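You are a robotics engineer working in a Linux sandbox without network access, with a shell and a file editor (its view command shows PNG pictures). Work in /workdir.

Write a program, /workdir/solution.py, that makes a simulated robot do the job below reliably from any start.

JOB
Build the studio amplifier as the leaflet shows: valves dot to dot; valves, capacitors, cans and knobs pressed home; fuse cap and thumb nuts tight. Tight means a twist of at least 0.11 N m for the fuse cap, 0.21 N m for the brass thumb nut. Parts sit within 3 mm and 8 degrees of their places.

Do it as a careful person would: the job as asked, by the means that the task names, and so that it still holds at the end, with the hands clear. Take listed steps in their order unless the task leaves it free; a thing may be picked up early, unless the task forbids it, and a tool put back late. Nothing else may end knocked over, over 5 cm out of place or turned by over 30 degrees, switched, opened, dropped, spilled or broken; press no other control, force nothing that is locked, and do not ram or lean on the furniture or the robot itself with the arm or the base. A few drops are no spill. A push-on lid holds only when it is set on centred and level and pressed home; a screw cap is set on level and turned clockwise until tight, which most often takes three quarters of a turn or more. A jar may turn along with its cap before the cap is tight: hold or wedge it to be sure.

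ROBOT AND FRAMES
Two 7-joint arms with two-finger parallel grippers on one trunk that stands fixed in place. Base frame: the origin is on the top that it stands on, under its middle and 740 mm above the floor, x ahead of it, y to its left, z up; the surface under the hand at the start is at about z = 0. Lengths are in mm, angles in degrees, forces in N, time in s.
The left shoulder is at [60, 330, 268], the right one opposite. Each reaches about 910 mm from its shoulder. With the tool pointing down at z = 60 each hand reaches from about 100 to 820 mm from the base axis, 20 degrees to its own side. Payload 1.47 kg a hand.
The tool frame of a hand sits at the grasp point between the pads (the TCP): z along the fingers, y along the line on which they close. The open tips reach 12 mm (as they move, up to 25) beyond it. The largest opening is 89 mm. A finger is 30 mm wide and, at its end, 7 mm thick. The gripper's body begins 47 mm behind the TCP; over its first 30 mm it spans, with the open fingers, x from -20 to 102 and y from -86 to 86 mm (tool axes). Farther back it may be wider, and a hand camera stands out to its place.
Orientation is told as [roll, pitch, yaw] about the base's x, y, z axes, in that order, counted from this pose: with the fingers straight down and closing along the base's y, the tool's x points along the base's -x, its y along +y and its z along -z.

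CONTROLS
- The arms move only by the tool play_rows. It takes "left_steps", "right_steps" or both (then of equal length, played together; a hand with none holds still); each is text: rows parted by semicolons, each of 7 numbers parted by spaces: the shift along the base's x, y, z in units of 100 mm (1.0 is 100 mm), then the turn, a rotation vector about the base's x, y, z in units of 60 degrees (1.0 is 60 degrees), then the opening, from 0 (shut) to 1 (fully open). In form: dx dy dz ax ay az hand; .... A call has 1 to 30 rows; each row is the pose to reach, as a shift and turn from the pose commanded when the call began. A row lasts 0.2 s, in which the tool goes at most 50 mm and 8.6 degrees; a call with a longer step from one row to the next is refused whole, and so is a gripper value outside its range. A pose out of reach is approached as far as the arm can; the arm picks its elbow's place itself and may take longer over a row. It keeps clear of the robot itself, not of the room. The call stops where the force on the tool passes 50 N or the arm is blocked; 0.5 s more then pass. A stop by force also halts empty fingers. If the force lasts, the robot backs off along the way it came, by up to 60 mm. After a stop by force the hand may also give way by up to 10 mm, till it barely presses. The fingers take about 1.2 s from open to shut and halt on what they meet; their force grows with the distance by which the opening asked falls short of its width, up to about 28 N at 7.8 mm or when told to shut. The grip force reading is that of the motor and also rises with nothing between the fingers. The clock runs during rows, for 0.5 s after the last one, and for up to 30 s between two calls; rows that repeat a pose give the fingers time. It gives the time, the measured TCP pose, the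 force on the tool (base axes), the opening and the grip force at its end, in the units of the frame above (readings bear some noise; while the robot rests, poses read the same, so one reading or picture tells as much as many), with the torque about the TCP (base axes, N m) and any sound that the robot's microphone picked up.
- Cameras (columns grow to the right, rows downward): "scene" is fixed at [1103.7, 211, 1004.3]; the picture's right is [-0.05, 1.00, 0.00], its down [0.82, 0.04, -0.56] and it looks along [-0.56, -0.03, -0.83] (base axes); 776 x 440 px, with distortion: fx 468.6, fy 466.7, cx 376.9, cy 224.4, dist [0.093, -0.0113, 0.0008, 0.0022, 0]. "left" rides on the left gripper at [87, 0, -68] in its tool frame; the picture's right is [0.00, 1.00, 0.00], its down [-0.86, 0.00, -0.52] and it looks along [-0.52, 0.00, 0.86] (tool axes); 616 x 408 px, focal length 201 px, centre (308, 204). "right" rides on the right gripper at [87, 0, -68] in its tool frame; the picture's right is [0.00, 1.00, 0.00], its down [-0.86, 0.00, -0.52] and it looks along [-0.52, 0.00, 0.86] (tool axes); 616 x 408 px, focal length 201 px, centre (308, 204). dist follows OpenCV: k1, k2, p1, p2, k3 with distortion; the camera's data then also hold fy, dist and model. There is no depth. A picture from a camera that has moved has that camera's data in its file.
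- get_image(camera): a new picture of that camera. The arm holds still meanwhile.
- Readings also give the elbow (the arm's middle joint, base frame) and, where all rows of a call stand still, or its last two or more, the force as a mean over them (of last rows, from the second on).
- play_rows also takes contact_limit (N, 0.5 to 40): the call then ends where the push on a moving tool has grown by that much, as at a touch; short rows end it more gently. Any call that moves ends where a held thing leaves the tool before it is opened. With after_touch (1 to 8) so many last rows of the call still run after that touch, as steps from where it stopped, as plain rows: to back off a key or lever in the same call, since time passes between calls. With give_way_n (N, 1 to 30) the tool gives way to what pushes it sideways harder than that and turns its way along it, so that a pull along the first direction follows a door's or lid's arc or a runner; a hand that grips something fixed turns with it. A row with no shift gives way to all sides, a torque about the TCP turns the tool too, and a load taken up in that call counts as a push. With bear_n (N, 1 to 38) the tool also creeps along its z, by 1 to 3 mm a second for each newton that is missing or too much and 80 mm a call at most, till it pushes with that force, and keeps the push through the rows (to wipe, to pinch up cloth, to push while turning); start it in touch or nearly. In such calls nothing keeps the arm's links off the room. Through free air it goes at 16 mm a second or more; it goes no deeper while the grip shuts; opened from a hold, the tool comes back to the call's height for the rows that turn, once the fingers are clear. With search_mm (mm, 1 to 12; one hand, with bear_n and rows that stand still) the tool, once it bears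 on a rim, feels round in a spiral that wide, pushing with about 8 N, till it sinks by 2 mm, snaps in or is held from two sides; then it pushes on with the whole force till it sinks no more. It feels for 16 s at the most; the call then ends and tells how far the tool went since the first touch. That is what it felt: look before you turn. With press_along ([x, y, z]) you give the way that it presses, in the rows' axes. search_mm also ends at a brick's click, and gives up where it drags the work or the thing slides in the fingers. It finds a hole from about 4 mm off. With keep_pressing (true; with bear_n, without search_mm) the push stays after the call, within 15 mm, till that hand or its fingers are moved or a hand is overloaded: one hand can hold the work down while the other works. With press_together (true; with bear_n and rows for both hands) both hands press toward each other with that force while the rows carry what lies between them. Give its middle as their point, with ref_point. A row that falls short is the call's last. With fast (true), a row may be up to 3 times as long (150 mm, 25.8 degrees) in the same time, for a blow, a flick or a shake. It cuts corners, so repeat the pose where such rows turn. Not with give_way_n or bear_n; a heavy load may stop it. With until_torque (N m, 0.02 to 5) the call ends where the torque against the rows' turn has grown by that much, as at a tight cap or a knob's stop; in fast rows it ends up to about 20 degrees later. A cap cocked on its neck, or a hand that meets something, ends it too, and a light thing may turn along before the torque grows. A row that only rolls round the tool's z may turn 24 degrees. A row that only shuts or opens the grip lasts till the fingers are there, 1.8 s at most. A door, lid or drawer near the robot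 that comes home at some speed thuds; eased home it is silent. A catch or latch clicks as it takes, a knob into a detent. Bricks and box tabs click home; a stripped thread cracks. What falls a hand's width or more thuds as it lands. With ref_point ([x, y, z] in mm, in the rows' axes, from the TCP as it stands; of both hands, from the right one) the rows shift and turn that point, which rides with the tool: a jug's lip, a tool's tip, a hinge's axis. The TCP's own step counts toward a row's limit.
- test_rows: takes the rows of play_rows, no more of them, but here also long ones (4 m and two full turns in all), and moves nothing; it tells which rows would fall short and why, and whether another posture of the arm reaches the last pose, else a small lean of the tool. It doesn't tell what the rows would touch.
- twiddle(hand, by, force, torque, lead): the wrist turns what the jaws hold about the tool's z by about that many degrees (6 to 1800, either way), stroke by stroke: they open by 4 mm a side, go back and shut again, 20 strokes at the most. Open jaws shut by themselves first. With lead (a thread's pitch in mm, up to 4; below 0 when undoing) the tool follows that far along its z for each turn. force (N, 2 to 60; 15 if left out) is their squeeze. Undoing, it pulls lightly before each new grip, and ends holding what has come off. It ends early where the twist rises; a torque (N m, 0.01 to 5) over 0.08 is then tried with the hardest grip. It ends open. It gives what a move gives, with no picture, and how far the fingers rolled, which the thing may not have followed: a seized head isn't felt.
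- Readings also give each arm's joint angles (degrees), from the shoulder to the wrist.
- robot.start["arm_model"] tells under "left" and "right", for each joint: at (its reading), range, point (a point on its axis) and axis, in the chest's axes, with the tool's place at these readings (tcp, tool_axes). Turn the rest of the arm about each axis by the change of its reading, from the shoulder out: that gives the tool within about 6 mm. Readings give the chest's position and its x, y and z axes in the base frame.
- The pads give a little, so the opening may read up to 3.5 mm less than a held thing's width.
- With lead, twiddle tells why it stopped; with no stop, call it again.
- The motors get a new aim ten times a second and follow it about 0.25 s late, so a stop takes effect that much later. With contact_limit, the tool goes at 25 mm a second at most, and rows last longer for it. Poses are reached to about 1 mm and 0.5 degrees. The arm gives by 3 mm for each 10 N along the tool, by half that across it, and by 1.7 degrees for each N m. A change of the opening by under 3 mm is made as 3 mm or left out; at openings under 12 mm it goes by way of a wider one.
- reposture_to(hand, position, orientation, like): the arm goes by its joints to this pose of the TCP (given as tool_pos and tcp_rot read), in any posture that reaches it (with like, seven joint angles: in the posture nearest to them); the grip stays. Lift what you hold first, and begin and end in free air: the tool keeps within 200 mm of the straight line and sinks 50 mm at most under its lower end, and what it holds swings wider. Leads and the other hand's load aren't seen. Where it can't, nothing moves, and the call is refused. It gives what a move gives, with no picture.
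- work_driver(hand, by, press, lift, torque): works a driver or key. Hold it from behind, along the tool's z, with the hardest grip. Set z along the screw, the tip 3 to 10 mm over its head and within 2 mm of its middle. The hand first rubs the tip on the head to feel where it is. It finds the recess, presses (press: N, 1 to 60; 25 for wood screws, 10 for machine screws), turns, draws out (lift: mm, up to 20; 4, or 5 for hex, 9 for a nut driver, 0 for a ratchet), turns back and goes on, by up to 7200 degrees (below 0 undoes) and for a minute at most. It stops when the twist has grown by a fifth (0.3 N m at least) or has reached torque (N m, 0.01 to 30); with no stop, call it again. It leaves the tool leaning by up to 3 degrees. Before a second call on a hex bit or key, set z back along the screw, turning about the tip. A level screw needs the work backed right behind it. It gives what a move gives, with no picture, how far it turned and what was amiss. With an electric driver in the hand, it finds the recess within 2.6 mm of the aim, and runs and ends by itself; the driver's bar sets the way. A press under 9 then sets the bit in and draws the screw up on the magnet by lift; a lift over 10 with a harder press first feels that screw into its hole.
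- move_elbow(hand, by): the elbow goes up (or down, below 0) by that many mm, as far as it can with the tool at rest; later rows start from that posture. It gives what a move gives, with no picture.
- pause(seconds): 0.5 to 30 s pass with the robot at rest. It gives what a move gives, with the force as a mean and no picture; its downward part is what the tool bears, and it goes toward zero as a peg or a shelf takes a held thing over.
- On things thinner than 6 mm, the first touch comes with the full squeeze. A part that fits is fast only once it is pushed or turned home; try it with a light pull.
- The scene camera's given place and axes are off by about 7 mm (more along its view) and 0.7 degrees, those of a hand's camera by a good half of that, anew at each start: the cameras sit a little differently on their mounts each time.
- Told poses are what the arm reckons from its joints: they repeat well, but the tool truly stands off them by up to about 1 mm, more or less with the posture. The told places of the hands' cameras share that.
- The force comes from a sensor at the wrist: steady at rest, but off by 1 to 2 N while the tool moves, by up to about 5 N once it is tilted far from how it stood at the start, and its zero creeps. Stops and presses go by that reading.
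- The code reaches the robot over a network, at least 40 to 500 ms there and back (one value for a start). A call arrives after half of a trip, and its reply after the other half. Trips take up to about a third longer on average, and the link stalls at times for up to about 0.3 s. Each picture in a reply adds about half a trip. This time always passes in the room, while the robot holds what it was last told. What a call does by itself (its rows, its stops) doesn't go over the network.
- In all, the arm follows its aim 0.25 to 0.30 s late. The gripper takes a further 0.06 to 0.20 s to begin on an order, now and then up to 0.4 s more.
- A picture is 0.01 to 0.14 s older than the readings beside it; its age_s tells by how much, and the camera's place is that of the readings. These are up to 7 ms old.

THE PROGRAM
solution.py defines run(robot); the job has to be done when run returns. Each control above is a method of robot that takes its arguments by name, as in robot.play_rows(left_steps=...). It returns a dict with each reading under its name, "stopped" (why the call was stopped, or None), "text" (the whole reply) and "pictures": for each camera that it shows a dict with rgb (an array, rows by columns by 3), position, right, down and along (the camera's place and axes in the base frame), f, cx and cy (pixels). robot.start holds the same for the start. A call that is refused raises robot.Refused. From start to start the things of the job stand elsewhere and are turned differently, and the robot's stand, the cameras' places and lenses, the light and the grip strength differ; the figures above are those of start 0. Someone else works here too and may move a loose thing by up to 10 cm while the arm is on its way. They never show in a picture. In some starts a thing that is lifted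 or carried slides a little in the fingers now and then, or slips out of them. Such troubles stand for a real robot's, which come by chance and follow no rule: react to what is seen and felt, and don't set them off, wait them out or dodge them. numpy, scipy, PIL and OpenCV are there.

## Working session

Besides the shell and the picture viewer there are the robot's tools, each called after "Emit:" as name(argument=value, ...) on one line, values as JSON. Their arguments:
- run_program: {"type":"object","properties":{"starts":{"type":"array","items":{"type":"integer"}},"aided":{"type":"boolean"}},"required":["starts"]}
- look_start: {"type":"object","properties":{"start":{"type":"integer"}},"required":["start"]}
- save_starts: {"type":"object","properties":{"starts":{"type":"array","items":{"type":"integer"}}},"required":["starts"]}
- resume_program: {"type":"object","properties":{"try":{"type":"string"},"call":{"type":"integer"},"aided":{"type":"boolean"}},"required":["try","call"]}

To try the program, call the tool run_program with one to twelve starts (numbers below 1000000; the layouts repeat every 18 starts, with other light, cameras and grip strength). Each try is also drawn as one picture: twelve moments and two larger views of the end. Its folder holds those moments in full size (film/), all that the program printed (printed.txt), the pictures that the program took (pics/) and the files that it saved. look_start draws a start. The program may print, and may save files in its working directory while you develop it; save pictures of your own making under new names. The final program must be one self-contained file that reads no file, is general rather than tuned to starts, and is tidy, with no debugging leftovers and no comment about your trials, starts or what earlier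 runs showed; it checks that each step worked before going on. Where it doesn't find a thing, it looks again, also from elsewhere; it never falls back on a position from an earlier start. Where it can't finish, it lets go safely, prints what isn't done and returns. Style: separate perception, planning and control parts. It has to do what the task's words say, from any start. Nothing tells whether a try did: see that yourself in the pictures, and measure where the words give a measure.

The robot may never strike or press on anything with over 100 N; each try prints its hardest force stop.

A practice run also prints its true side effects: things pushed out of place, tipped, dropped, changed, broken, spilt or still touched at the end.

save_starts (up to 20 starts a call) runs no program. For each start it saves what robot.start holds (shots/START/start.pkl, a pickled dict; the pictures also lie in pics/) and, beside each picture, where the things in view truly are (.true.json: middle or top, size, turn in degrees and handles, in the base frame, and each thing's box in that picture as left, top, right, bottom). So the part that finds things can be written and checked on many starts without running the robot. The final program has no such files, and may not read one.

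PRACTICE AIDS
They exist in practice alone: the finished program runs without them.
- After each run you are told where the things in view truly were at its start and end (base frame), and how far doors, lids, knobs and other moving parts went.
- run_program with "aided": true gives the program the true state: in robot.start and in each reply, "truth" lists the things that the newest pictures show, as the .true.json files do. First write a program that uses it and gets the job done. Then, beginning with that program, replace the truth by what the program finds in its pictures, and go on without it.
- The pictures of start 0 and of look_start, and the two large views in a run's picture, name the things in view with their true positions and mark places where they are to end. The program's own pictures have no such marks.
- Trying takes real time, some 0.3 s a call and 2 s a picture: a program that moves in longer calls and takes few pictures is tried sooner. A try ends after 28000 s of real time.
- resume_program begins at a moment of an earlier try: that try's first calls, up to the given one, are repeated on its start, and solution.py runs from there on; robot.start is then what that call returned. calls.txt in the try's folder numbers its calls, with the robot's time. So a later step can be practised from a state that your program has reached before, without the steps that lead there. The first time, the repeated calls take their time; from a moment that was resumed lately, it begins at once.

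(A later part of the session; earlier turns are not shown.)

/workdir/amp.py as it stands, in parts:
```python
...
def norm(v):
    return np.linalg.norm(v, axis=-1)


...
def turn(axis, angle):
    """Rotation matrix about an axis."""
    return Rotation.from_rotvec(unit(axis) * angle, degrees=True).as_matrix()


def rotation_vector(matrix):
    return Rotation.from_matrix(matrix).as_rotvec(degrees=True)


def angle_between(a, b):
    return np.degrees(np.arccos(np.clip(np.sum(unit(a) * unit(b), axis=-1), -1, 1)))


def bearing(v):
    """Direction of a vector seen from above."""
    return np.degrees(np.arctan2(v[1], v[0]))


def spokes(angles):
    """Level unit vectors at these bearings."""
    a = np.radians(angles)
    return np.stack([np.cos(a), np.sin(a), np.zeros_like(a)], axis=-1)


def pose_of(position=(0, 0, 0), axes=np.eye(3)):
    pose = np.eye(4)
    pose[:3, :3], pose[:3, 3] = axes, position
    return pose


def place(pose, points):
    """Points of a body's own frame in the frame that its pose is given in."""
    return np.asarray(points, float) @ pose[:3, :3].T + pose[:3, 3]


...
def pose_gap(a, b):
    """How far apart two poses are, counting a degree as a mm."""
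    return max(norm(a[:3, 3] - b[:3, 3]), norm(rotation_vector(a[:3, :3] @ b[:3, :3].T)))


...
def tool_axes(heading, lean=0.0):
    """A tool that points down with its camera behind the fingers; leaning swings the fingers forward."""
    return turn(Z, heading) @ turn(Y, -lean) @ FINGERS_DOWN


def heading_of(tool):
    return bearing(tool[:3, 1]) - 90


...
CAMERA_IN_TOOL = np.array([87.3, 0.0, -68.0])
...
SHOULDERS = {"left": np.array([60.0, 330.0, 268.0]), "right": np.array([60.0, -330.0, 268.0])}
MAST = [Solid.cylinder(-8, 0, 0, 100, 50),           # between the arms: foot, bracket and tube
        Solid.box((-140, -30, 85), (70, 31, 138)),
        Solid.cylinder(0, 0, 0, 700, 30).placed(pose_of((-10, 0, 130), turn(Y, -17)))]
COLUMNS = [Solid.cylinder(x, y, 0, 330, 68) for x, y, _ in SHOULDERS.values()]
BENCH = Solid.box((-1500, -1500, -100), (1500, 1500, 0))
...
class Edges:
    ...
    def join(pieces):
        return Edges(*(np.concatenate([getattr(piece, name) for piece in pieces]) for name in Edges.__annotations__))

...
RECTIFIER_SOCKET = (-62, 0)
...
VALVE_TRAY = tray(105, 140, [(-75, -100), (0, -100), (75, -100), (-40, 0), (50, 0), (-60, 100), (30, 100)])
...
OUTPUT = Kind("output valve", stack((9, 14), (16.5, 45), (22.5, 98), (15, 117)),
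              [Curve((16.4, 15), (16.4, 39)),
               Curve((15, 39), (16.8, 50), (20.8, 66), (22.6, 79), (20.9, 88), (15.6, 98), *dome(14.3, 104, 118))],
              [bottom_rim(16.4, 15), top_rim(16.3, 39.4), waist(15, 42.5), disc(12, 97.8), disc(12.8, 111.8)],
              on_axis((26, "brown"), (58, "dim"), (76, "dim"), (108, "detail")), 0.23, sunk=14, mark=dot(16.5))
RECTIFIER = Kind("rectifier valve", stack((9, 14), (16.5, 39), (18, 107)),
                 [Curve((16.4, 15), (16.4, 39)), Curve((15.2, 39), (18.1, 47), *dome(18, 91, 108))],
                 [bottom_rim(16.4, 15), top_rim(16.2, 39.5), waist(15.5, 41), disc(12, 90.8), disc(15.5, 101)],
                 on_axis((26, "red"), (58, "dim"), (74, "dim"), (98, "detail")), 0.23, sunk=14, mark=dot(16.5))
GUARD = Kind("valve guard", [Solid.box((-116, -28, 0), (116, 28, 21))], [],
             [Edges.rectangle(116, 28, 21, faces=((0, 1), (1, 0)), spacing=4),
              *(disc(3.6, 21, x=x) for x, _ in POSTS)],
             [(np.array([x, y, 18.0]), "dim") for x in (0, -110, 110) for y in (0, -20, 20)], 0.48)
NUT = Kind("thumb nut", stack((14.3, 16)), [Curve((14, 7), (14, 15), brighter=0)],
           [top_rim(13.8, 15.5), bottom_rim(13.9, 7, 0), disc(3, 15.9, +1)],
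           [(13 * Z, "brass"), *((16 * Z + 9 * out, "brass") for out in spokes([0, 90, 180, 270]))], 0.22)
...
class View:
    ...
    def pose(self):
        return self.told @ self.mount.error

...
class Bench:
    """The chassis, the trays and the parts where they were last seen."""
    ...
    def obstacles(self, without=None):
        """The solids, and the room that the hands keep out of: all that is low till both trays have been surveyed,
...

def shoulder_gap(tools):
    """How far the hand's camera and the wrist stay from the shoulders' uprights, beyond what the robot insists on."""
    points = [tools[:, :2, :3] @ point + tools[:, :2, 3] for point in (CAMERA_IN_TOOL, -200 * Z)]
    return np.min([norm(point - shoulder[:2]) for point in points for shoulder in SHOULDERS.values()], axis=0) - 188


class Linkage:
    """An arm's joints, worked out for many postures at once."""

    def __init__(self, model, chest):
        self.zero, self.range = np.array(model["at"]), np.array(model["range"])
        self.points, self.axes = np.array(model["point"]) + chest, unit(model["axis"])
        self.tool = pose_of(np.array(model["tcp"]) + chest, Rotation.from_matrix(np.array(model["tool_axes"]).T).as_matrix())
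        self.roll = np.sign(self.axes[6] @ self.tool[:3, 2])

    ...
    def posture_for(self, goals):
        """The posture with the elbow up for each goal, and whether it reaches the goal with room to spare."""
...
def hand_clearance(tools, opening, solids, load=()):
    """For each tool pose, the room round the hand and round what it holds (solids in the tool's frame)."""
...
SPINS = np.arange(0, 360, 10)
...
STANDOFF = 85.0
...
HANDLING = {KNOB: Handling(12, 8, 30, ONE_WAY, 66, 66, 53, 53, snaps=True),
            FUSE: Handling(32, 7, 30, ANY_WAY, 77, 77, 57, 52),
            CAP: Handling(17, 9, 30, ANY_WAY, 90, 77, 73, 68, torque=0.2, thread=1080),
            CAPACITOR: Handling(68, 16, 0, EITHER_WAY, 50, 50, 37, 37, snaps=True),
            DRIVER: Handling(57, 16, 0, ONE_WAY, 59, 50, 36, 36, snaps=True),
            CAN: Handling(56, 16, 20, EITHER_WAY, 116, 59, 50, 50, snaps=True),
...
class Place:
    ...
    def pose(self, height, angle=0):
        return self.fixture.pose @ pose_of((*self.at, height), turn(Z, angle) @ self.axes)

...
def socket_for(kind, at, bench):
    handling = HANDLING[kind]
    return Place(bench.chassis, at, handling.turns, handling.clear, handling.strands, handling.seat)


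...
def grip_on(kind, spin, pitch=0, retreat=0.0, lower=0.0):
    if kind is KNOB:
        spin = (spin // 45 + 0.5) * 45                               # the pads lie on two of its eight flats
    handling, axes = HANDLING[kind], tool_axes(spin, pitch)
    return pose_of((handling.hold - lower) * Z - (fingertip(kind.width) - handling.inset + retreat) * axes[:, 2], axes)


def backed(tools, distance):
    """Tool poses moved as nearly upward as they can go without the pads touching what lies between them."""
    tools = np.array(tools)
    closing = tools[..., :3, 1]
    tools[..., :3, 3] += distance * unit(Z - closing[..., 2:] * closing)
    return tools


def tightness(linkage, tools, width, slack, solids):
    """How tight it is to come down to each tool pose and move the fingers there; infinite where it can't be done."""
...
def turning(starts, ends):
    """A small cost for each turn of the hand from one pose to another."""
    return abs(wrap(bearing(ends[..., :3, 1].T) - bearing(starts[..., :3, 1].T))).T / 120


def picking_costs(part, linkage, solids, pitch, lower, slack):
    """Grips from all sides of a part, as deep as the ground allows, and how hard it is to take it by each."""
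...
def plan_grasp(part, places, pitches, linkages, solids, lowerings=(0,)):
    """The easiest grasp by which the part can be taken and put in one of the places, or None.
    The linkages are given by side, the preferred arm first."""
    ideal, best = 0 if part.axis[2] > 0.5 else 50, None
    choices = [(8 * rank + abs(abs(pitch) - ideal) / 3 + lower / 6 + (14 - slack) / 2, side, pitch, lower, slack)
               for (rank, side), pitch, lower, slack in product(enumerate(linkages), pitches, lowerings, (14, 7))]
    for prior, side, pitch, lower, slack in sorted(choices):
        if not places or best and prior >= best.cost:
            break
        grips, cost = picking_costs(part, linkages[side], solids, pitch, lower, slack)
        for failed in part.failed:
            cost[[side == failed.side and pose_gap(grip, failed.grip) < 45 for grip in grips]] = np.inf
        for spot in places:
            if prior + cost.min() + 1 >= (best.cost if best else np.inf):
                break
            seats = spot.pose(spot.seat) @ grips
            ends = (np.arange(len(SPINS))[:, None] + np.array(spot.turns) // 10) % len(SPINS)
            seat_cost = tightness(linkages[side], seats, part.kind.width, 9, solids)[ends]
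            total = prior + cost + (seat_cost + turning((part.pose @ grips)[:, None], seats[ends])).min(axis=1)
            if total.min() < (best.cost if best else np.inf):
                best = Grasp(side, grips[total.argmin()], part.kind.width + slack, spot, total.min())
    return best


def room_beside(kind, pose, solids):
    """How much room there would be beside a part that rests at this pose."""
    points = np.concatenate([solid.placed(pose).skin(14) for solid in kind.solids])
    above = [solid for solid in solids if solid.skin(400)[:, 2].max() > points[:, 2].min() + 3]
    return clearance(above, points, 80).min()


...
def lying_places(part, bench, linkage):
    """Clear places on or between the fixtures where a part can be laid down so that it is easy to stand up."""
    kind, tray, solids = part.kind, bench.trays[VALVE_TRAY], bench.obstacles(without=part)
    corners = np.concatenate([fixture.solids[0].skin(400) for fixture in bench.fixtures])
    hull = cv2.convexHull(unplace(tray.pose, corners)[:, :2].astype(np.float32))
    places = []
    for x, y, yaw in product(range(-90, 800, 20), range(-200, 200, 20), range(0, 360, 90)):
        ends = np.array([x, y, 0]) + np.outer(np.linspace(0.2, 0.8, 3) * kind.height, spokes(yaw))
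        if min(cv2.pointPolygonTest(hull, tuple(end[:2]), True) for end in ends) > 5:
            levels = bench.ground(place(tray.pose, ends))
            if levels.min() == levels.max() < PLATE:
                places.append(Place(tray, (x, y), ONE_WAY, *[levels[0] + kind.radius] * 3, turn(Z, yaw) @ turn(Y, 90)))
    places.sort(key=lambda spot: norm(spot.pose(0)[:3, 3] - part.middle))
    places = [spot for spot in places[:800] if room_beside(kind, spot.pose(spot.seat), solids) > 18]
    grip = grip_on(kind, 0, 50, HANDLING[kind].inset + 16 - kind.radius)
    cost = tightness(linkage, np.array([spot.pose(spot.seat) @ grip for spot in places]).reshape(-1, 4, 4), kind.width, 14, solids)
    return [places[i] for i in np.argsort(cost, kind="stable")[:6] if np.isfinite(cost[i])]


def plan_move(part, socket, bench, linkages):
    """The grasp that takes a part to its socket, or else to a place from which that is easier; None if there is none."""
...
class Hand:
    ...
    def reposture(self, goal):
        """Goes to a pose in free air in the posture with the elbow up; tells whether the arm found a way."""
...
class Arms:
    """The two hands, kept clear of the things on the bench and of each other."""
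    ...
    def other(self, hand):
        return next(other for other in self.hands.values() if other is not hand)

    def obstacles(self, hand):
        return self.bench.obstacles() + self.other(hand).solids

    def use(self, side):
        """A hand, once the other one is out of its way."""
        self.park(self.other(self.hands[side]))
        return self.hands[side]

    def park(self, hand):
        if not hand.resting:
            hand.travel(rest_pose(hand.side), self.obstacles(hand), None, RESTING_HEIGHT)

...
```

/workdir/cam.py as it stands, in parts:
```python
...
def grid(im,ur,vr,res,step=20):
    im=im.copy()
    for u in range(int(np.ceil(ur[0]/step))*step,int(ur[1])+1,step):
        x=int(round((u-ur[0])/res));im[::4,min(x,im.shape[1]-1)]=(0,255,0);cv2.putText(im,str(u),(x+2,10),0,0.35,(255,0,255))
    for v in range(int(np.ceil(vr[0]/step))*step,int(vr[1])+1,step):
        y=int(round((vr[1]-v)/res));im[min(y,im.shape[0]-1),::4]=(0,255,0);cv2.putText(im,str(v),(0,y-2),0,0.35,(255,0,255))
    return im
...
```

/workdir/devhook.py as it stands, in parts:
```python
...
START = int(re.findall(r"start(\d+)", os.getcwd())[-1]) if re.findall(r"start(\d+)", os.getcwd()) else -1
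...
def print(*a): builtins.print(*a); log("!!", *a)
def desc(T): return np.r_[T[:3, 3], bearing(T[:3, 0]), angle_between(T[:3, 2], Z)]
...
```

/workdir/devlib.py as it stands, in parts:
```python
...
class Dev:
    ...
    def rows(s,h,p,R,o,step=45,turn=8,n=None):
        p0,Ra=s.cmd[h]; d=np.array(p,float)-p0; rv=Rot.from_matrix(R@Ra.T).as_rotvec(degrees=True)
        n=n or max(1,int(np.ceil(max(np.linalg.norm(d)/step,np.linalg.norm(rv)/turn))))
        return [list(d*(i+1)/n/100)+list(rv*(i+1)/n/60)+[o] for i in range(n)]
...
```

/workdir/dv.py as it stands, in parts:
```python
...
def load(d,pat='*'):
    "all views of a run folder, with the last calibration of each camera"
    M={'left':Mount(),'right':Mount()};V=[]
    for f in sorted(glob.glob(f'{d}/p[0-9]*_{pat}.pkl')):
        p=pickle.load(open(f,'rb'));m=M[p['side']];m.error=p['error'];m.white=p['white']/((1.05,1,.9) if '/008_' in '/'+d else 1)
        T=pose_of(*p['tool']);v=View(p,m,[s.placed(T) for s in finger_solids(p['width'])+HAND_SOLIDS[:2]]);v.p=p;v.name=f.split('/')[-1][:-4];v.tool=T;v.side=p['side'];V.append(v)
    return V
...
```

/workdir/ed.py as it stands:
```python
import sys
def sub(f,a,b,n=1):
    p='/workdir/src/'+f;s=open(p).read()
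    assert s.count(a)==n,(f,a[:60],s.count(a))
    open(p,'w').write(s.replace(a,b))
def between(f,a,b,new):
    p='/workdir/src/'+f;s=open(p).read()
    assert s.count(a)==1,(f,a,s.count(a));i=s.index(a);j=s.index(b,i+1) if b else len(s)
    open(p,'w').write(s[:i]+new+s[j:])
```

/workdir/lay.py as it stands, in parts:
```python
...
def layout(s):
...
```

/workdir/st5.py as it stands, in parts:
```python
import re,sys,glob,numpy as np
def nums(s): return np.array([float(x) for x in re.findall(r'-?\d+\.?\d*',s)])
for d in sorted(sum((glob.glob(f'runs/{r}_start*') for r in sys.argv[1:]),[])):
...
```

View /workdir/v/a.png

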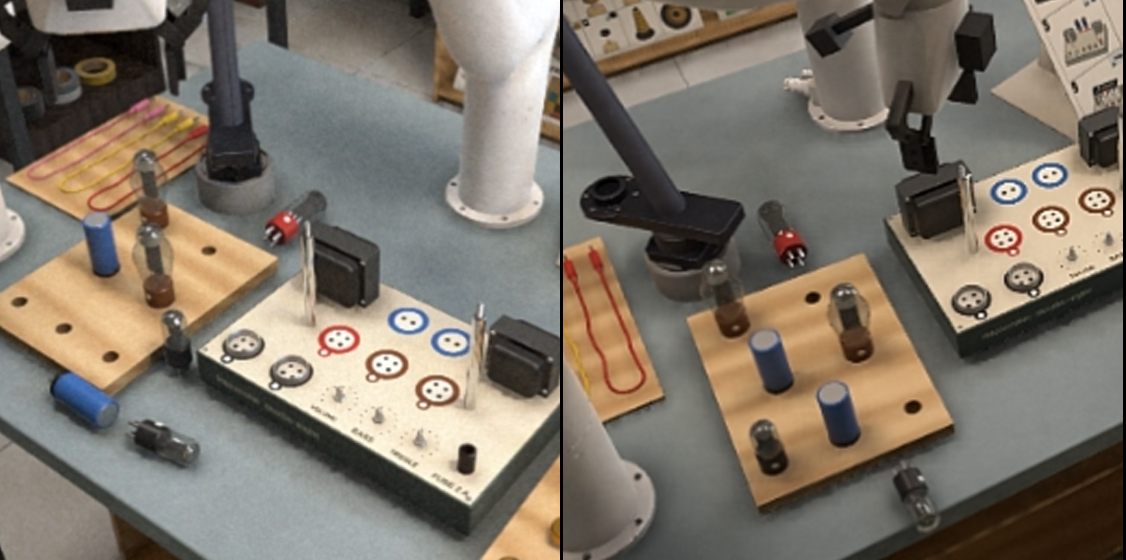

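```bash
cd /workdir; export OMP_NUM_THREADS=1; grep -n "^GRASP rect\|^FOUND rect\|^EXAMINE rect\|^!!" runs/010_start58/log.txt | cut -c1-170; cat > t.py <<'E'
from lay import *
import amp
amp.shoulder_gap=lambda T:np.ones(len(T))
def gaps(T): return [min(norm(place(t,p)[:2]-s[:2]) for s in SHOULDERS.values() for t in (T,backed(T,STANDOFF))) for p in (CAMERA_IN_TOOL,-200*Z)]
for s in (4,12):
    b,L,st=layout(s);p=[q for q in b.loose if q.kind is RECTIFIER][0];print(s,p.middle,p.axis)
    b.loose=[q for q in b.loose if q.kind in(OUTPUT,RECTIFIER)];sol=b.obstacles(p)
    for side in L:
        out=[]
        for pitch in range(-135,136,15):
            for lower in(0,13,26,39):
                for slack in (14,7):
                    G,c=picking_costs(p,L[side],sol,pitch,lower,slack)
                    if np.isfinite(c).any(): break
                for i in np.flatnonzero(np.isfinite(c)):
                    g=gaps(p.pose@G[i]);out.append((min(g[0]-185,g[1]-190),f'p{pitch} l{lower} s{SPINS[i]} k{slack} c{c[i]:.0f} g{g[0]:.0f}/{g[1]:.0f}'))
        print(side,len(out),' | '.join(o for _,o in sorted(out,reverse=True)[:12]))
E
python3 t.py
```

```text
62:FOUND rectifier valve 0.34 [90.  68.2 18.4] [-0.7  0.7  0. ]
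95:EXAMINE rectifier valve True 0.47 e[ 0.3 -0.9 -0.1] yaw90.7 tilt89.8/90 mark -
588:GRASP rectifier valve right spin10 pitch70 cost15.7 open50 (36, -108)
597:!! Setback: the arm falls short.
602:GRASP rectifier valve right spin10 pitch70 cost45.7 open50 (36, -108)
604:!! Setback: the hand was stopped on its way.
608:GRASP rectifier valve right spin10 pitch70 cost75.7 open50 (36, -108)
613:!! Setback: the arm falls short.
618:GRASP rectifier valve right spin10 pitch70 cost105.7 open50 (36, -108)
623:!! Setback: the arm falls short.
628:GRASP rectifier valve right spin10 pitch70 cost135.7 open50 (36, -108)
633:!! Setback: the arm falls short.
636:!! Not done: rectifier valve, output valve, output valve, valve guard, thumb nut, thumb nut.
4 [90. 69. 18.] [-0.73  0.68  0.  ]
left 5 p120 l39 s10 k7 c16 g337/353 | p105 l13 s30 k14 c25 g315/251 | p105 l0 s30 k14 c20 g302/238 | p90 l39 s30 k14 c26 g315/218 | p-90 l39 s210 k14 c19 g154/218
right 14 p120 l39 s10 k7 c16 g337/353 | p-135 l39 s190 k14 c7 g258/348 | p105 l13 s30 k14 c25 g315/251 | p105 l0 s30 k14 c20 g302/238 | p-120 l39 s190 k7 c16 g232/353 | p90 l39 s30 k14 c26 g315/218 | p90 l26 s30 k14 c25 g303/205 | p90 l13 s30 k14 c20 g291/192 | p90 l0 s20 k14 c16 g288/191 | p75 l0 s10 k14 c12 g278/171 | p-75 l0 s190 k14 c12 g163/171 | p-90 l39 s210 k14 c19 g154/218
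12 [82. 66. 18.] [-0.71  0.71  0.  ]
left 8 p105 l13 s30 k7 c20 g317/254 | p105 l0 s30 k7 c20 g304/240 | p90 l39 s30 k14 c20 g317/220 | p90 l26 s30 k14 c20 g305/207 | p-90 l39 s210 k14 c20 g155/220 | p-105 l13 s210 k7 c20 g152/254 | p-90 l26 s210 k14 c20 g144/207 | p-105 l0 s210 k7 c20 g141/240
right 22 p105 l13 s30 k7 c20 g317/254 | p105 l0 s30 k7 c20 g304/240 | p90 l39 s30 k14 c20 g317/220 | p90 l26 s30 k14 c20 g305/207 | p90 l13 s30 k14 c21 g293/194 | p90 l0 s20 k14 c20 g291/193 | p75 l0 s10 k14 c15 g278/172 | p-75 l0 s190 k14 c15 g163/172 | p75 l39 s30 k14 c20 g288/162 | p-90 l39 s210 k14 c20 g155/220 | p-105 l13 s210 k7 c20 g152/254 | p75 l13 s20 k14 c17 g276/153
```

```bash
cd /workdir; export OMP_NUM_THREADS=1; cat > t.py <<'E'
from lay import *
import amp
for s in (4,12):
    b,L,st=layout(s);p=[q for q in b.loose if q.kind is RECTIFIER][0];print(s,p.middle,p.axis,desc(b.trays[VALVE_TRAY].pose),desc(b.chassis.pose))
    b.loose=[q for q in b.loose if q.kind in(OUTPUT,RECTIFIER,GUARD,NUT)];sol=b.obstacles(p);print([(q.kind.name,q.middle) for q in b.loose])
    t=time.time();P=lying_places(p,b,L['right']);print(time.time()-t,[(q.at,round(bearing(q.axes[:,2])),q.seat,q.pose(0)[:2,3].round()) for q in P])
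    for side in L:
      for pitch,lower,spin,slack in((120,39,10,7),(-135,39,190,14),(105,13,30,14),(90,0,20,14),(90,39,30,14)):
        G,c=picking_costs(p,L[side],sol,pitch,lower,slack)
        g=G[spin//10]
        print(side,pitch,lower,spin,c[spin//10],[ (int(L[side].posture_for([q.pose(q.seat)@g])[1][0]),round(float(hand_clearance([q.pose(q.seat)@g],36,sol)[0]),1)) for q in P])
E
python3 t.py
```

```text
4 [90. 69. 18.] [-0.73  0.68  0.  ] [ 194.28 -130.72    0.     45.      0.  ] [400. 138.   0.  45.   0.]
[('valve guard', array([549. , 424. ,  30.5])), ('rectifier valve', array([90., 69., 18.])), ('output valve', array([230. , -96. ,  64.5])), ('output valve', array([  81. , -103. ,   64.5])), ('thumb nut', array([612.69, 269.72,  28.  ])), ('thumb nut', array([667.25, 328.23,  28.  ]))]
3.043729066848755 [((-10, 40), -90, np.float64(38.0), array([ 159., -110.])), ((-50, 60), -90, np.float64(38.0), array([ 117., -124.])), ((-30, 40), -90, np.float64(38.0), array([ 145., -124.])), ((-10, 20), -90, np.float64(38.0), array([ 173., -124.])), ((-30, 20), -90, np.float64(38.0), array([ 159., -138.])), ((-10, 0), -90, np.float64(38.0), array([ 187., -138.]))]
left 120 39 10 15.594720055557737 [(1, -21.6), (1, -22.3), (1, -21.1), (1, -17.3), (1, -21.6), (1, -16.6)]
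left -135 39 190 inf [(1, -28.2), (0, -27.9), (1, -25.6), (1, -11.9), (0, -21.3), (1, -17.5)]
left 105 13 30 25.498163110216662 [(0, -24.6), (0, -18.1), (0, -23.8), (0, -11.4), (0, -21.4), (0, -21.5)]
left 90 0 20 inf [(0, 0.4), (0, -29.7), (0, -19.3), (0, 0.1), (0, -19.7), (0, 3.1)]
left 90 39 30 26.279739945598575 [(0, -29.5), (0, -43.1), (0, -45.9), (0, -37.6), (0, -53.9), (0, -41.1)]
right 120 39 10 15.594720055557737 [(1, -21.6), (1, -22.3), (1, -21.1), (1, -17.3), (1, -21.6), (1, -16.6)]
right -135 39 190 7.478647354450049 [(0, -27.1), (0, -28.0), (0, -25.4), (0, -11.4), (0, -21.7), (0, -17.8)]
right 105 13 30 25.498163110216662 [(0, -24.6), (0, -18.1), (0, -23.8), (0, -11.4), (0, -21.4), (0, -21.5)]
right 90 0 20 16.080981631594838 [(0, -1.1), (0, -30.5), (0, -14.6), (0, 2.9), (0, -14.9), (0, 2.9)]
right 90 39 30 26.279739945598575 [(0, -29.5), (0, -43.1), (0, -45.9), (0, -37.6), (0, -53.9), (0, -41.1)]
12 [82. 66. 18.] [-0.71  0.71  0.  ] [ 208.25 -114.72    0.     43.      0.  ] [400. 138.   0.  45.   0.]
[('valve guard', array([625. , 415. ,  30.5])), ('rectifier valve', array([82., 66., 18.])), ('output valve', array([245. , -81. ,  64.5])), ('output valve', array([ 96. , -83. ,  64.5])), ('thumb nut', array([680.28, 259.21,  28.  ])), ('thumb nut', array([737.83, 314.78,  28.  ]))]
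3.0351600646972656 [((-50, 60), -90, np.float64(38.0), array([ 131., -105.])), ((-10, 40), -90, np.float64(38.0), array([174., -92.])), ((-70, 60), -90, np.float64(38.0), array([ 116., -119.])), ((-30, 40), -90, np.float64(38.0), array([ 159., -106.])), ((-50, 40), -90, np.float64(38.0), array([ 144., -120.])), ((-10, 20), -90, np.float64(38.0), array([ 187., -107.]))]
left 120 39 10 inf [(1, -22.3), (1, -21.7), (1, -22.8), (1, -21.1), (1, -21.3), (1, -17.3)]
left -135 39 190 inf [(1, -30.2), (1, -17.5), (0, -30.3), (1, -27.5), (1, -28.3), (1, -11.9)]
left 105 13 30 inf [(0, -16.5), (0, -24.2), (0, -11.3), (0, -22.5), (0, -20.7), (0, -9.7)]
left 90 0 20 inf [(0, -13.0), (0, 5.3), (0, -25.6), (0, 1.6), (0, -18.3), (0, 16.0)]
left 90 39 30 20.442655301762997 [(0, -25.9), (0, -15.2), (0, -35.4), (0, -25.6), (0, -40.9), (0, -17.5)]
right 120 39 10 inf [(1, -22.3), (1, -21.7), (1, -22.8), (1, -21.1), (1, -21.3), (1, -17.3)]
right -135 39 190 inf [(0, -30.2), (0, -17.5), (0, -30.3), (0, -27.5), (0, -28.3), (0, -11.9)]
right 105 13 30 inf [(0, -16.5), (0, -24.2), (0, -11.3), (0, -22.5), (0, -20.7), (0, -9.7)]
right 90 0 20 19.947524198344645 [(0, -8.6), (0, -0.8), (0, -26.3), (0, 2.9), (0, -13.6), (0, 2.9)]
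right 90 39 30 20.442655301762997 [(0, -25.9), (0, -15.2), (0, -35.4), (0, -25.6), (0, -40.9), (0, -17.5)]
```

```bash
cd /workdir; export OMP_NUM_THREADS=1; cat > t.py <<'E'
from ed import *
between('60_planning.py','def shoulder_gap','class Linkage','''def shoulder_gap(tools):
    """How far the hand's camera and the wrist stay from the shoulders' uprights, beyond what the robot insists on."""
    return np.min([norm(tools[:, :2, :3] @ point + tools[:, :2, 3] - shoulder[:2]) - least
                   for point, least in ((CAMERA_IN_TOOL, 185), (-200 * Z, 195)) for shoulder in SHOULDERS.values()], axis=0)


''')
f='65_grasps.py'
sub(f,'''            seat_cost = tightness(linkages[side], seats, part.kind.width, 9, solids)[ends]
            total = prior + cost + (seat_cost + turning((part.pose @ grips)[:, None], seats[ends])).min(axis=1)
''','''            seat_cost, needed = np.full(len(SPINS), np.inf), np.unique(ends[np.isfinite(cost)])
            seat_cost[needed] = tightness(linkages[side], seats[needed], part.kind.width, 9, solids)
            total = prior + cost + (seat_cost[ends] + turning((part.pose @ grips)[:, None], seats[ends])).min(axis=1)
''')
sub(f,'range(-200, 200, 20), range(0, 360, 90))','range(-200, 200, 20), range(0, 360, 45))')
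sub(f,'''    places = [spot for spot in places[:800] if room_beside(kind, spot.pose(spot.seat), solids) > 18]
    grip = grip_on(kind, 0, 50, HANDLING[kind].inset + 16 - kind.radius)
    cost = tightness(linkage, np.array([spot.pose(spot.seat) @ grip for spot in places]).reshape(-1, 4, 4), kind.width, 14, solids)
    return [places[i] for i in np.argsort(cost, kind="stable")[:6] if np.isfinite(cost[i])]
''','''    grip, chosen = grip_on(kind, 0, 50, HANDLING[kind].inset + 16 - kind.radius), []
    for spot in places[:2000]:
        pose = spot.pose(spot.seat)
        if len(chosen) < 40 and all(pose_gap(pose, other.pose(other.seat)) > 35 for other in chosen):
            if room_beside(kind, pose, solids) > 18 and tightness(linkage, (pose @ grip)[None], kind.width, 14, solids)[0] < 8:
                chosen.append(spot)
    return chosen
''')
E
python3 t.py; ./mk.sh; cat > t.py <<'E'
from lay import *
import amp
for s in (4,12):
    b,L,st=layout(s);p=[q for q in b.loose if q.kind is RECTIFIER][0];L={k:L[k] for k in('right','left')}
    b.loose=[q for q in b.loose if q.kind in(OUTPUT,RECTIFIER,GUARD,NUT)];sol=b.obstacles(p);sock=socket_for(RECTIFIER,RECTIFIER_SOCKET,b)
    t=time.time();P=lying_places(p,b,L['right']);print(time.time()-t,len(P),[(*q.at,round(bearing(q.axes[:,2]))) for q in P])
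    for i in range(4):
        t=time.time();g=plan_move(p,sock,b,L)
        if not g: print('none');break
        print(s,f'{time.time()-t:.1f}s',g.side,g.place is sock,g.place.at,desc(g.place.pose(g.place.seat)),'spin',heading_of(g.grip),'pitch',angle_between(g.grip[:3,2],-Z),g.grip[:3,3],g.cost,g.opening,shoulder_gap((p.pose@g.grip)[None]))
        if g.place is sock: break
        p.pose=g.place.pose(g.place.seat)
E
python3 t.py
```

```text
10.740566730499268 14 [(-30, 60, -90), (90, 20, 90), (-10, 20, -90), (-50, 20, -90), (110, -20, -135), (-10, -20, -90), (70, -40, -90), (30, -40, -90), (-50, -20, -90), (70, -60, -135), (30, -60, -135), (110, -60, -135), (630, -40, -135), (690, -80, 180)]
4 37.8s left False (690, -80) [ 738.76  300.62   38.   -135.     90.  ] spin 30.000000000000014 pitch 105.00000000000001 [-22.8  -13.16  67.94] 47.39072721264944 50.0 [49.89]
4 0.3s right False (72, 108) [168.83  -3.44  20.    45.     0.  ] spin 0.0 pitch 50.0 [-11.69   0.    84.81] 1.3333333333333333 50.0 [362.81]
4 0.1s right True (-62, 0) [356.16  94.16  36.    45.     0.  ] spin -210.0 pitch 0.0 [ 0.    0.   82.26] 5.392816744460954 50.0 [149.22]
10.643619298934937 27 [(-30, 60, -90), (70, 40, 90), (-70, 60, -90), (-10, 20, -90), (-50, 20, -90), (-10, -20, -90), (-10, -20, -45), (110, -20, -135), (-50, -20, -90), (30, -40, -90), (70, -40, -90), (30, -60, -135), (30, -60, -45), (70, -60, -135), (110, -60, -135), (130, -80, -45), (190, -80, -45), (230, -80, -135), (230, -80, -45), (270, -80, -135), (310, -80, -135), (350, -80, -135), (390, -80, -135), (430, -80, -135), (470, -80, -135), (510, -80, -135), (670, 20, 180)]
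12 41.0s right False (30, -60) [ 271.11 -138.14   38.     -2.     90.  ] spin 30.000000000000014 pitch 89.99999999999999 [-25.34 -14.63  49.  ] 38.992330380889044 50.0 [19.31]
12 0.2s right False (72, 108) [187.26  13.37  20.    43.     0.  ] spin -180.0 pitch 50.0 [-11.69   0.    84.81] 1.3750000000000038 50.0 [261.53]
12 0.2s right True (-62, 0) [356.16  94.16  36.    45.     0.  ] spin -210.0 pitch 0.0 [ 0.    0.   82.26] 5.409483411127621 50.0 [146.25]
```

```bash
cd /workdir; grep -A16 -m1 "^GRASP rectifier" runs/009_start48/log.txt | cut -c1-200; grep -h "would meet\|would touch\|itself" runs/0*/log.txt | sed -E 's/.*#[0-9]+ t[0-9]+ //' | cut -c1-260 | awk '{k=$1 $4 $5; if(!(k in s)){s[k]=1; print}}' | head -20
```

```text
GRASP rectifier valve right spin-170 pitch70 cost20.4 open43 (75, -100)
  #73 t171 r play14 fast p[112.   93.  230.5] h-109.4 l28.7 F[-0.1 -0.2 -0.6] T[0.02, -0.01, 0.0] w42.8 q[56 16 25 97  3 95 10] ['right hand out of reach, approached as far as the arm can: row 5 (row 
  #74 t173 r play5 fast p[111.7  92.9 231.4] h-109.5 l28.7 F[-0.4 -0.3 -0.4] T[0.04, -0.06, 0.02] w42.8 q[56 16 25 97  3 96 11] ['right hand out of reach, approached as far as the arm can: row 1 (row 
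  #75 t175 r repo1  p[ 75.5  96.3 400.1] h-44.9 l22.0 F[-0.2  0.  -0.8] T[-0.02, -0.04, 0.0] w42.8 q[ 89  11   4  73  -8 117 -46]
  #76 t178 r play10 fast p[ 76.7  96.2 117.4] h-45.0 l21.9 F[-0.2 -0.1 -0.3] T[0.0, -0.03, 0.01] w42.8 q[ 89  16   3 114  -7  71 -42]
  pic p029_r_overrectifiervalve.pkl call77
CONFIRM rectifier valve True 0.33 e[ 0.4 -1.5 -0.8] yaw90.0 tilt89.3/90 mark -
  #78 t180 r play1  p[ 73.   95.1 102.6] h-45.0 l21.9 F[ 0.2 -0.1 -0.2] T[0.01, 0.02, -0.02] w42.8
  #79 t184 r play15 conta=6 p[64.8 85.6 32.9] h-44.3 l21.5 F[-0.6 -0.2 -0.2] T[0.02, -0.09, 0.03] w42.8
  #80 t186 r play1  p[64.9 85.8 33.4] h-44.4 l21.5 F[-0.7 -0.1 -0.1] T[0.01, -0.1, 0.03] w36.0
  #81 t189 r play6  p[ 65.2  85.  118.2] h-44.4 l21.4 F[-0.2 -0.3 -1.1] T[0.02, -0.03, 0.01] w36.0 foot101.0
  #82 t194 r play18 fast p[ 341.9 -150.2  171.7] h-47.4 l69.9 F[-0.1  0.1 -1.2] T[0.1, 0.06, 0.02] w36.0 foot90.8 q[  53   25  -57  125   54  111 -163]
  pic p030_r_highrectifiervalve.pkl call83
LOAD rectifier valve True 0.39 e[0.1 0.5 0. ] yaw79.6 tilt1.8/1 mark None in tool [-70.4  -0.   40.9] [ 54.1   0.1 -17.9]
LINEUP True 0.75 n113 at[ 208.3 -115.7    0.    42.8    0. ]
  #84 t196 r play4  p[ 342.4 -150.   109.5] h-47.2 l71.6 F[ 0.  -0.3 -0.2] T[0.03, -0.03, -0.02] w36.0 foot29.8
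  pic p031_r_hoverrectifiervalve.pkl call85
    TEXT ['right hand out of reach, approached as far as the arm can: row 3 (row 3: the arm would meet the other arm; short by 9.0 mm and 0.0 degrees)', 'the left forearm leant on something, up to 20 N', 'stops so far: 1, the hardest at 69 N', 'stopped in row 
c5 r play16 {'fast': True} p[136.7 135.1 170. ] h-23.9 l14.6 F[-0.2 -0.3  0. ] T[0.04, -0.03, 0.0] w88.8 q[ 80   8   7 117 -17  61 -60] ['right hand out of reach, approached as far as the arm can: row 13 (row 13: the arm would meet the other arm; short by 7.0 
c6 r play18 {'fast': True} p[ 321.5 -465.5  399.5] h60.0 l0.0 F[-0.2  0.1  0.1] T[-0.01, -0.04, 0.01] w88.7 q[ 114  -91  -18  106  -52  157 -175] ["right hand out of reach, approached as far as the arm can: row 15 (row 15: the arm would meet the robot's body; 
r play11 fast p[ 50.  113.1 329.7] h-47.5 l34.9 F[-0.9  1.7  0.8] T[-0.15, -0.08, -0.03] w88.8 q[ 90  19  16  78 -22 115 -30] ['right hand out of reach, approached as far as the arm can: row 7 (row 7: the arm would meet the other arm; short by 32.0 mm and 0.0 
r play8 fast p[ 56.4 103.9 331. ] h-66.8 l35.3 F[-0.3  1.7  0.8] T[-0.14, -0.04, -0.02] w88.8 q[ 95  22   3  72 -12 120 -18] ['right hand out of reach, approached as far as the arm can: row 2 (row 2: the arm would meet the other arm; short by 9.0 mm and 15.0 d
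r play10 fast p[ 56.7 103.9 331.1] h-66.8 l35.3 F[-0.4  1.8  0.7] T[-0.16, -0.05, -0.01] w88.8 q[ 95  22   3  72 -12 120 -18] ['right hand out of reach, approached as far as the arm can: row 1 (row 1: the arm would meet the other arm; short by 10.0 mm and 17.0
r play3 fast p[ 56.5 103.9 334. ] h-66.8 l35.3 F[-0.7  2.1  1. ] T[-0.16, -0.08, 0.0] w88.8 q[ 95  22   3  71 -12 120 -18] ['right hand out of reach, approached as far as the arm can: row 1 (row 1: the arm would meet the other arm; short by 32.0 mm and 0.0 deg
r play15 conta=6 p[ 174.8 -131.3   87.3] h41.8 l0.1 F[-0.1  0.3  0.2] T[-0.03, -0.03, 0.0] w46.7 ["right hand out of reach, approached as far as the arm can: row 15 (row 15: the arm would meet the robot's body; short by 4.0 mm and 0.0 degrees)"]
l play9 fast p[ 166.9 -153.8  345.9] h36.5 l0.4 F[-0.5 -0.2 -0.2] T[0.01, -0.07, -0.01] w46.8 q[ 66   3  11  94   0  83 -66] ['left hand out of reach, approached as far as the arm can: row 4 (row 4: the arm would meet the other arm; short by 30.0 mm and 0.0 de
l play9 fast p[ 167.2 -153.8  345.3] h36.5 l0.0 F[-0.7 -0.4 -0.1] T[0.05, -0.1, -0.01] w46.8 q[ 66   4  12  94  -1  83 -65] ['left hand out of reach, approached as far as the arm can: row 4 (row 4: the arm would meet the other arm; short by 30.0 mm and 0.0 deg
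l play7 fast p[ 166.5 -154.2  347.5] h36.5 l0.0 F[-0.5 -0.2 -0.5] T[0.02, -0.06, 0.0] w46.8 q[ 74   4   4  93   0  83 -66] ['left hand out of reach, approached as far as the arm can: row 2 (row 2: the arm would meet the other arm; short by 31.0 mm and 0.0 degr
l play6 fast p[ 166.3 -154.   346.5] h36.5 l0.1 F[-0.7 -0.4 -0.5] T[0.04, -0.1, 0.0] w46.8 q[ 74   3   4  94   0  83 -66] ['left hand out of reach, approached as far as the arm can: row 1 (row 1: the arm would meet the other arm; short by 39.0 mm and 0.0 degre
l play7 fast p[ 166.7 -154.2  347.3] h36.5 l0.0 F[-0.9 -0.5 -0.4] T[0.06, -0.13, -0.03] w46.8 q[ 72   4   6  93   0  83 -66] ['left hand out of reach, approached as far as the arm can: row 2 (row 2: the arm would meet the other arm; short by 32.0 mm and 0.0 de
r play11 fast p[123.8  79.9 230. ] h-51.9 l24.8 F[ 0.3  0.3 -0.7] T[-0.07, 0.03, -0.03] w88.8 q[ 71   5  20 110 -17  85 -33] ['right hand out of reach, approached as far as the arm can: row 10 (row 10: the arm would meet the other arm; short by 0.0 mm and 7.0 
r play11 fast p[124.8  81.4 229.5] h-88.9 l14.2 F[ 0.3  0.  -0.3] T[-0.02, 0.05, -0.01] w49.9 q[ 61   1  21 113  -2  80  -8] ['right hand out of reach, approached as far as the arm can: row 8 (row 8: the arm would meet the other arm; short by 0.0 mm and 14.0 d
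r play6 fast p[125.1  81.3 229.6] h-88.5 l13.8 F[ 0.   0.2 -0.3] T[-0.05, 0.01, 0.0] w49.9 q[ 61   1  21 114  -2  79  -9] ['right hand out of reach, approached as far as the arm can: row 1 (row 1: the arm would meet the other arm; short by 0.0 mm and 17.0 degr
r play5 fast p[124.9  81.2 229.5] h-88.5 l13.8 F[ 0.   0.3 -0.2] T[-0.05, 0.02, -0.01] w49.9 q[ 61   1  21 114  -2  79  -9] ['right hand out of reach, approached as far as the arm can: row 1 (row 1: the arm would meet the other arm; short by 43.0 mm and 0.0 de
r play14 fast p[112.   93.  230.5] h-109.4 l28.7 F[-0.1 -0.2 -0.6] T[0.02, -0.01, 0.0] w42.8 q[56 16 25 97  3 95 10] ['right hand out of reach, approached as far as the arm can: row 5 (row 5: the arm would meet the other arm; short by 2.0 mm and 3.0 degrees)']
r play5 fast p[111.7  92.9 231.4] h-109.5 l28.7 F[-0.4 -0.3 -0.4] T[0.04, -0.06, 0.02] w42.8 q[56 16 25 97  3 96 11] ['right hand out of reach, approached as far as the arm can: row 1 (row 1: the arm would meet the other arm; short by 41.0 mm and 0.0 degrees)'
r play5 fast p[195.5  74.1 205. ] h-47.1 l35.0 F[-0.1  0.2 -0.2] T[-0.04, -0.03, 0.0] w88.8 q[ 72  11  15 109 -27  87 -38] ['right hand out of reach, approached as far as the arm can: row 4 (row 4: the arm would meet the other arm; short by 9.0 mm and 0.0 degr
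```

```bash
cd /workdir; cat > exp.py <<'E'


def probe(robot):
    bench = Bench(); arms = Arms(robot, bench); rng = np.random.default_rng(START)
    bench.obstacles = lambda *a: [BENCH, *MAST, *COLUMNS]
    side = "right" if START % 2 == 0 else "left"
    hand = arms.use(side); arms.park(hand)
    hand.reposture(pose_of((250, 0, 450), tool_axes(0)))
    gap, out = shoulder_gap, []
    globals()["shoulder_gap"] = lambda T: np.ones(len(T))
    while len(out) < 260:
        T = pose_of(rng.uniform((20, 40, 25), (260, 260, 330)), turn(spokes(rng.uniform(0, 360)), rng.uniform(0, 40)) @ tool_axes(rng.uniform(0, 360)))
        if not -75 < gap(T[None])[0] < 10: continue
        q, ok = hand.linkage.posture_for([T])
        if not ok[0] or hand_clearance([T], 50, [BENCH, *MAST, *COLUMNS])[0] < 3: continue
        o = hand.pose; rows = []
        for P in (pose_of((*T[:2, 3], 520), T[:3, :3]), T):
            rows.append([*(P[:3, 3] - o[:3, 3]) / 100, *rotation_vector(P[:3, :3] @ o[:3, :3].T) / 60, 50 / 88.8])
        try: text = robot.test_rows(**{side + "_steps": ";".join(" ".join(f"{x:.4f}" for x in r) for r in rows)})["text"]
        except robot.Refused as e: text = "REFUSED " + str(e)
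        out.append((T, q[0], text))
    pickle.dump(out, open("probe.pkl", "wb"))
EXPERIMENTS = {4: probe, 12: probe, 5: probe}
E
cat amp.py devhook.py exp.py > solution.py
```

```text
(no output)
```

Emit:
run_program(starts=[4,12,5], aided=true)

```text
start 4: the program ran to its end; ended at 41 s after 267 calls; force stops 0; side effects: none; picture: runs/011_start4/film.png
truly, at the start (base frame, mm): amplifier chassis middle [400.0, 138.0, 92.0], turned 45.0 degrees; cartridge fuse middle [708.0, 161.0, 19.0], turned 56.0 degrees; valve guard middle [549.0, 424.0, 31.0], turned 47.0 degrees; can capacitor middle [370.0, -178.0, 16.0], turned 134.0 degrees; can capacitor middle [166.0, -159.0, 50.0], turned 45.0 degrees; driver valve middle [326.0, -76.0, 40.0], turned -146.0 degrees; driver valve middle [443.0, -92.0, 14.0], turned -33.0 degrees; rectifier valve middle [90.0, 69.0, 18.0], turned 47.0 degrees; output valve middle [230.0, -96.0, 65.0], turned 45.0 degrees; output valve middle [81.0, -103.0, 65.0], turned 45.0 degrees; fluted knob middle [650.0, 207.0, 29.0], turned 47.0 degrees; fluted knob middle [691.0, 251.0, 29.0], turned 47.0 degrees; fluted knob middle [732.0, 295.0, 29.0], turned 47.0 degrees; shield can middle [565.0, 327.0, 57.0], turned 47.0 degrees; shield can middle [633.0, 401.0, 57.0], turned 47.0 degrees; fuse cap middle [773.0, 339.0, 33.0], turned 47.0 degrees
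truly, at the end (base frame, mm): amplifier chassis middle [400.0, 138.0, 92.0], turned 45.0 degrees; cartridge fuse middle [708.0, 161.0, 19.0], turned 56.0 degrees; valve guard middle [549.0, 424.0, 31.0], turned 47.0 degrees; can capacitor middle [370.0, -178.0, 16.0], turned 134.0 degrees; can capacitor middle [166.0, -159.0, 50.0], turned 45.0 degrees; driver valve middle [326.0, -76.0, 40.0], turned -146.0 degrees; driver valve middle [443.0, -92.0, 14.0], turned -33.0 degrees; rectifier valve middle [90.0, 69.0, 18.0], turned 47.0 degrees; output valve middle [230.0, -96.0, 65.0], turned 45.0 degrees; output valve middle [81.0, -103.0, 65.0], turned 45.0 degrees; fluted knob middle [650.0, 207.0, 29.0], turned 47.0 degrees; fluted knob middle [691.0, 251.0, 29.0], turned 47.0 degrees; fluted knob middle [732.0, 295.0, 29.0], turned 47.0 degrees; shield can middle [565.0, 327.0, 57.0], turned 47.0 degrees; shield can middle [633.0, 401.0, 57.0], turned 47.0 degrees; fuse cap middle [773.0, 339.0, 33.0], turned 47.0 degrees

start 12: the program ran to its end; ended at 38 s after 267 calls; force stops 0; side effects: none; picture: runs/011_start12/film.png
truly, at the start (base frame, mm): amplifier chassis middle [400.0, 138.0, 92.0], turned 45.0 degrees; cartridge fuse middle [792.0, 366.0, 24.0], turned 44.0 degrees; valve guard middle [625.0, 415.0, 31.0], turned 44.0 degrees; can capacitor middle [276.0, -189.0, 50.0], turned 43.0 degrees; can capacitor middle [179.0, -142.0, 50.0], turned 43.0 degrees; driver valve middle [221.0, -240.0, 46.0], turned 43.0 degrees; driver valve middle [372.0, -236.0, 14.0], turned -132.0 degrees; rectifier valve middle [82.0, 66.0, 18.0], turned 45.0 degrees; output valve middle [245.0, -81.0, 65.0], turned 43.0 degrees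; output valve middle [96.0, -83.0, 65.0], turned 43.0 degrees; fluted knob middle [715.0, 194.0, 29.0], turned 44.0 degrees; fluted knob middle [758.0, 236.0, 29.0], turned 44.0 degrees; fluted knob middle [801.0, 278.0, 29.0], turned 44.0 degrees; shield can middle [636.0, 318.0, 57.0], turned 44.0 degrees; shield can middle [707.0, 388.0, 57.0], turned 44.0 degrees; fuse cap middle [844.0, 320.0, 33.0], turned 44.0 degrees
truly, at the end (base frame, mm): amplifier chassis middle [400.0, 138.0, 92.0], turned 45.0 degrees; cartridge fuse middle [792.0, 366.0, 24.0], turned 44.0 degrees; valve guard middle [625.0, 415.0, 31.0], turned 44.0 degrees; can capacitor middle [276.0, -189.0, 50.0], turned 43.0 degrees; can capacitor middle [179.0, -142.0, 50.0], turned 43.0 degrees; driver valve middle [221.0, -240.0, 46.0], turned 43.0 degrees; driver valve middle [372.0, -236.0, 14.0], turned -132.0 degrees; rectifier valve middle [82.0, 66.0, 18.0], turned 45.0 degrees; output valve middle [245.0, -81.0, 65.0], turned 43.0 degrees; output valve middle [96.0, -83.0, 65.0], turned 43.0 degrees; fluted knob middle [715.0, 194.0, 29.0], turned 44.0 degrees; fluted knob middle [758.0, 236.0, 29.0], turned 44.0 degrees; fluted knob middle [801.0, 278.0, 29.0], turned 44.0 degrees; shield can middle [636.0, 318.0, 57.0], turned 44.0 degrees; shield can middle [707.0, 388.0, 57.0], turned 44.0 degrees; fuse cap middle [844.0, 320.0, 33.0], turned 44.0 degrees

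start 5: the program ran to its end; ended at 39 s after 265 calls; force stops 0; side effects: none; picture: runs/011_start5/film.png
truly, at the start (base frame, mm): amplifier chassis middle [400.0, 138.0, 92.0], turned 45.0 degrees; cartridge fuse middle [735.0, 396.0, 24.0], turned 43.0 degrees; valve guard middle [569.0, 449.0, 31.0], turned 43.0 degrees; can capacitor middle [310.0, -249.0, 16.0], turned -49.0 degrees; can capacitor middle [164.0, -132.0, 50.0], turned 41.0 degrees; driver valve middle [372.0, -182.0, 40.0], turned 51.0 degrees; driver valve middle [316.0, -133.0, 46.0], turned 41.0 degrees; rectifier valve middle [100.0, 80.0, 54.0], turned 77.0 degrees; output valve middle [232.0, -73.0, 65.0], turned 41.0 degrees; output valve middle [84.0, -70.0, 65.0], turned 41.0 degrees; fluted knob middle [655.0, 225.0, 29.0], turned 43.0 degrees; fluted knob middle [699.0, 266.0, 29.0], turned 43.0 degrees; fluted knob middle [743.0, 307.0, 29.0], turned 43.0 degrees; shield can middle [578.0, 352.0, 57.0], turned 43.0 degrees; shield can middle [651.0, 420.0, 57.0], turned 43.0 degrees; fuse cap middle [787.0, 348.0, 33.0], turned 43.0 degrees
truly, at the end (base frame, mm): amplifier chassis middle [400.0, 138.0, 92.0], turned 45.0 degrees; cartridge fuse middle [735.0, 396.0, 24.0], turned 43.0 degrees; valve guard middle [569.0, 449.0, 31.0], turned 43.0 degrees; can capacitor middle [310.0, -249.0, 16.0], turned -49.0 degrees; can capacitor middle [164.0, -132.0, 50.0], turned 41.0 degrees; driver valve middle [372.0, -182.0, 40.0], turned 51.0 degrees; driver valve middle [316.0, -133.0, 46.0], turned 41.0 degrees; rectifier valve middle [100.0, 80.0, 54.0], turned 77.0 degrees; output valve middle [232.0, -73.0, 65.0], turned 41.0 degrees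; output valve middle [84.0, -70.0, 65.0], turned 41.0 degrees; fluted knob middle [655.0, 225.0, 29.0], turned 43.0 degrees; fluted knob middle [699.0, 266.0, 29.0], turned 43.0 degrees; fluted knob middle [743.0, 307.0, 29.0], turned 43.0 degrees; shield can middle [578.0, 352.0, 57.0], turned 43.0 degrees; shield can middle [651.0, 420.0, 57.0], turned 43.0 degrees; fuse cap middle [787.0, 348.0, 33.0], turned 43.0 degrees
```

```bash
cd /workdir; export OMP_NUM_THREADS=1; cat > t.py <<'E'
from dv import *
import re,collections
for s in(4,12,5):
    D=pickle.load(open(f'runs/011_start{s}/probe.pkl','rb'))
    c=collections.Counter(re.sub(r'-?\d+\.?\d*','#',t) for _,_,t in D)
    for k,n in c.most_common(7): print(s,n,k[:330].replace('\n',' / '))
E
python3 t.py
```

```text
4 56 every row is in reach
4 56 right hand would fall short: row #, # (row #: the arm is stretched; short by # mm and # degrees; no clear posture reaches the last pose from here; it does with the tool turned by [#, #, #] degrees about the base axes)
4 28 right hand would fall short: row #, # (row #: the arm is stretched; short by # mm and # degrees; another posture of the arm reaches the last pose)
4 24 right hand would fall short: row # (row #: the arm would meet the other arm; short by # mm and # degrees; no clear posture reaches the last pose from here; it does with the tool turned by [#, #, #] degrees about the base axes)
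4 18 right hand would fall short: row #, # (row #: joint # at its end (# is at the shoulder); short by # mm and # degrees; no clear posture reaches the last pose from here; it does with the tool turned by [#, #, #] degrees about the base axes)
4 15 right hand would fall short: row # (row #: the arm would meet the other arm; short by # mm and # degrees; another posture of the arm reaches the last pose)
4 15 right hand would fall short: row # (row #: the arm is stretched; short by # mm and # degrees; another posture of the arm reaches the last pose)
12 43 right hand would fall short: row #, # (row #: the arm is stretched; short by # mm and # degrees; no clear posture reaches the last pose from here; it does with the tool turned by [#, #, #] degrees about the base axes)
12 40 right hand would fall short: row #, # (row #: the arm is stretched; short by # mm and # degrees; another posture of the arm reaches the last pose)
12 38 every row is in reach
12 24 right hand would fall short: row # (row #: the arm would meet the other arm; short by # mm and # degrees; no clear posture reaches the last pose from here; it does with the tool turned by [#, #, #] degrees about the base axes)
12 22 right hand would fall short: row # (row #: the arm would meet the other arm; short by # mm and # degrees; another posture of the arm reaches the last pose)
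12 20 right hand would fall short: row #, # (row #: joint # at its end (# is at the shoulder); short by # mm and # degrees; another posture of the arm reaches the last pose)
12 17 right hand would fall short: row #, # (row #: joint # at its end (# is at the shoulder); short by # mm and # degrees; no clear posture reaches the last pose from here; it does with the tool turned by [#, #, #] degrees about the base axes)
5 224 every row is in reach
5 26 left hand would fall short: row #, # (row #: joint #, # at its end (# is at the shoulder); short by # mm and # degrees; another posture of the arm reaches the last pose)
5 7 left hand would fall short: row # (row #: joint #, # at its end (# is at the shoulder); short by # mm and # degrees; another posture of the arm reaches the last pose)
5 3 left hand would fall short: row #, # (row #: the arm would meet the robot's body; short by # mm and # degrees; another posture of the arm reaches the last pose)
```

```bash
cd /workdir; export OMP_NUM_THREADS=1; cat > t.py <<'E'
from dv import *
import matplotlib
matplotlib.use('Agg');import matplotlib.pyplot as plt
fig,ax=plt.subplots(1,3,figsize=(15,5.5))
for a,ss in zip(ax,((4,12),(4,12),(5,))):
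  for s in ss:
    for T,q,t in pickle.load(open(f'runs/011_start{s}/probe.pkl','rb')):
        ok='no clear posture' not in t;easy='every row' in t
        c,w=place(T,CAMERA_IN_TOOL),place(T,-200*Z);S=SHOULDERS['left']
        gc,gw=norm(c[:2]-S[:2]),norm(w[:2]-S[:2]);col='g' if easy else 'c' if ok else 'r'
        if a is ax[0]:
            if gw>205:a.plot(gc,c[2],col+'.')
        elif a is ax[1]:
            if gc>205:a.plot(gw,w[2],col+'.')
        else: a.plot(gc,gw,col+'.')
for a in ax:a.grid()
plt.tight_layout();plt.savefig('v/a.png',dpi=80)
E
python3 t.py
```

```text
Traceback (most recent call last):
  File "/workdir/t.py", line 2, in <module>
    import matplotlib
ModuleNotFoundError: No module named 'matplotlib'
```

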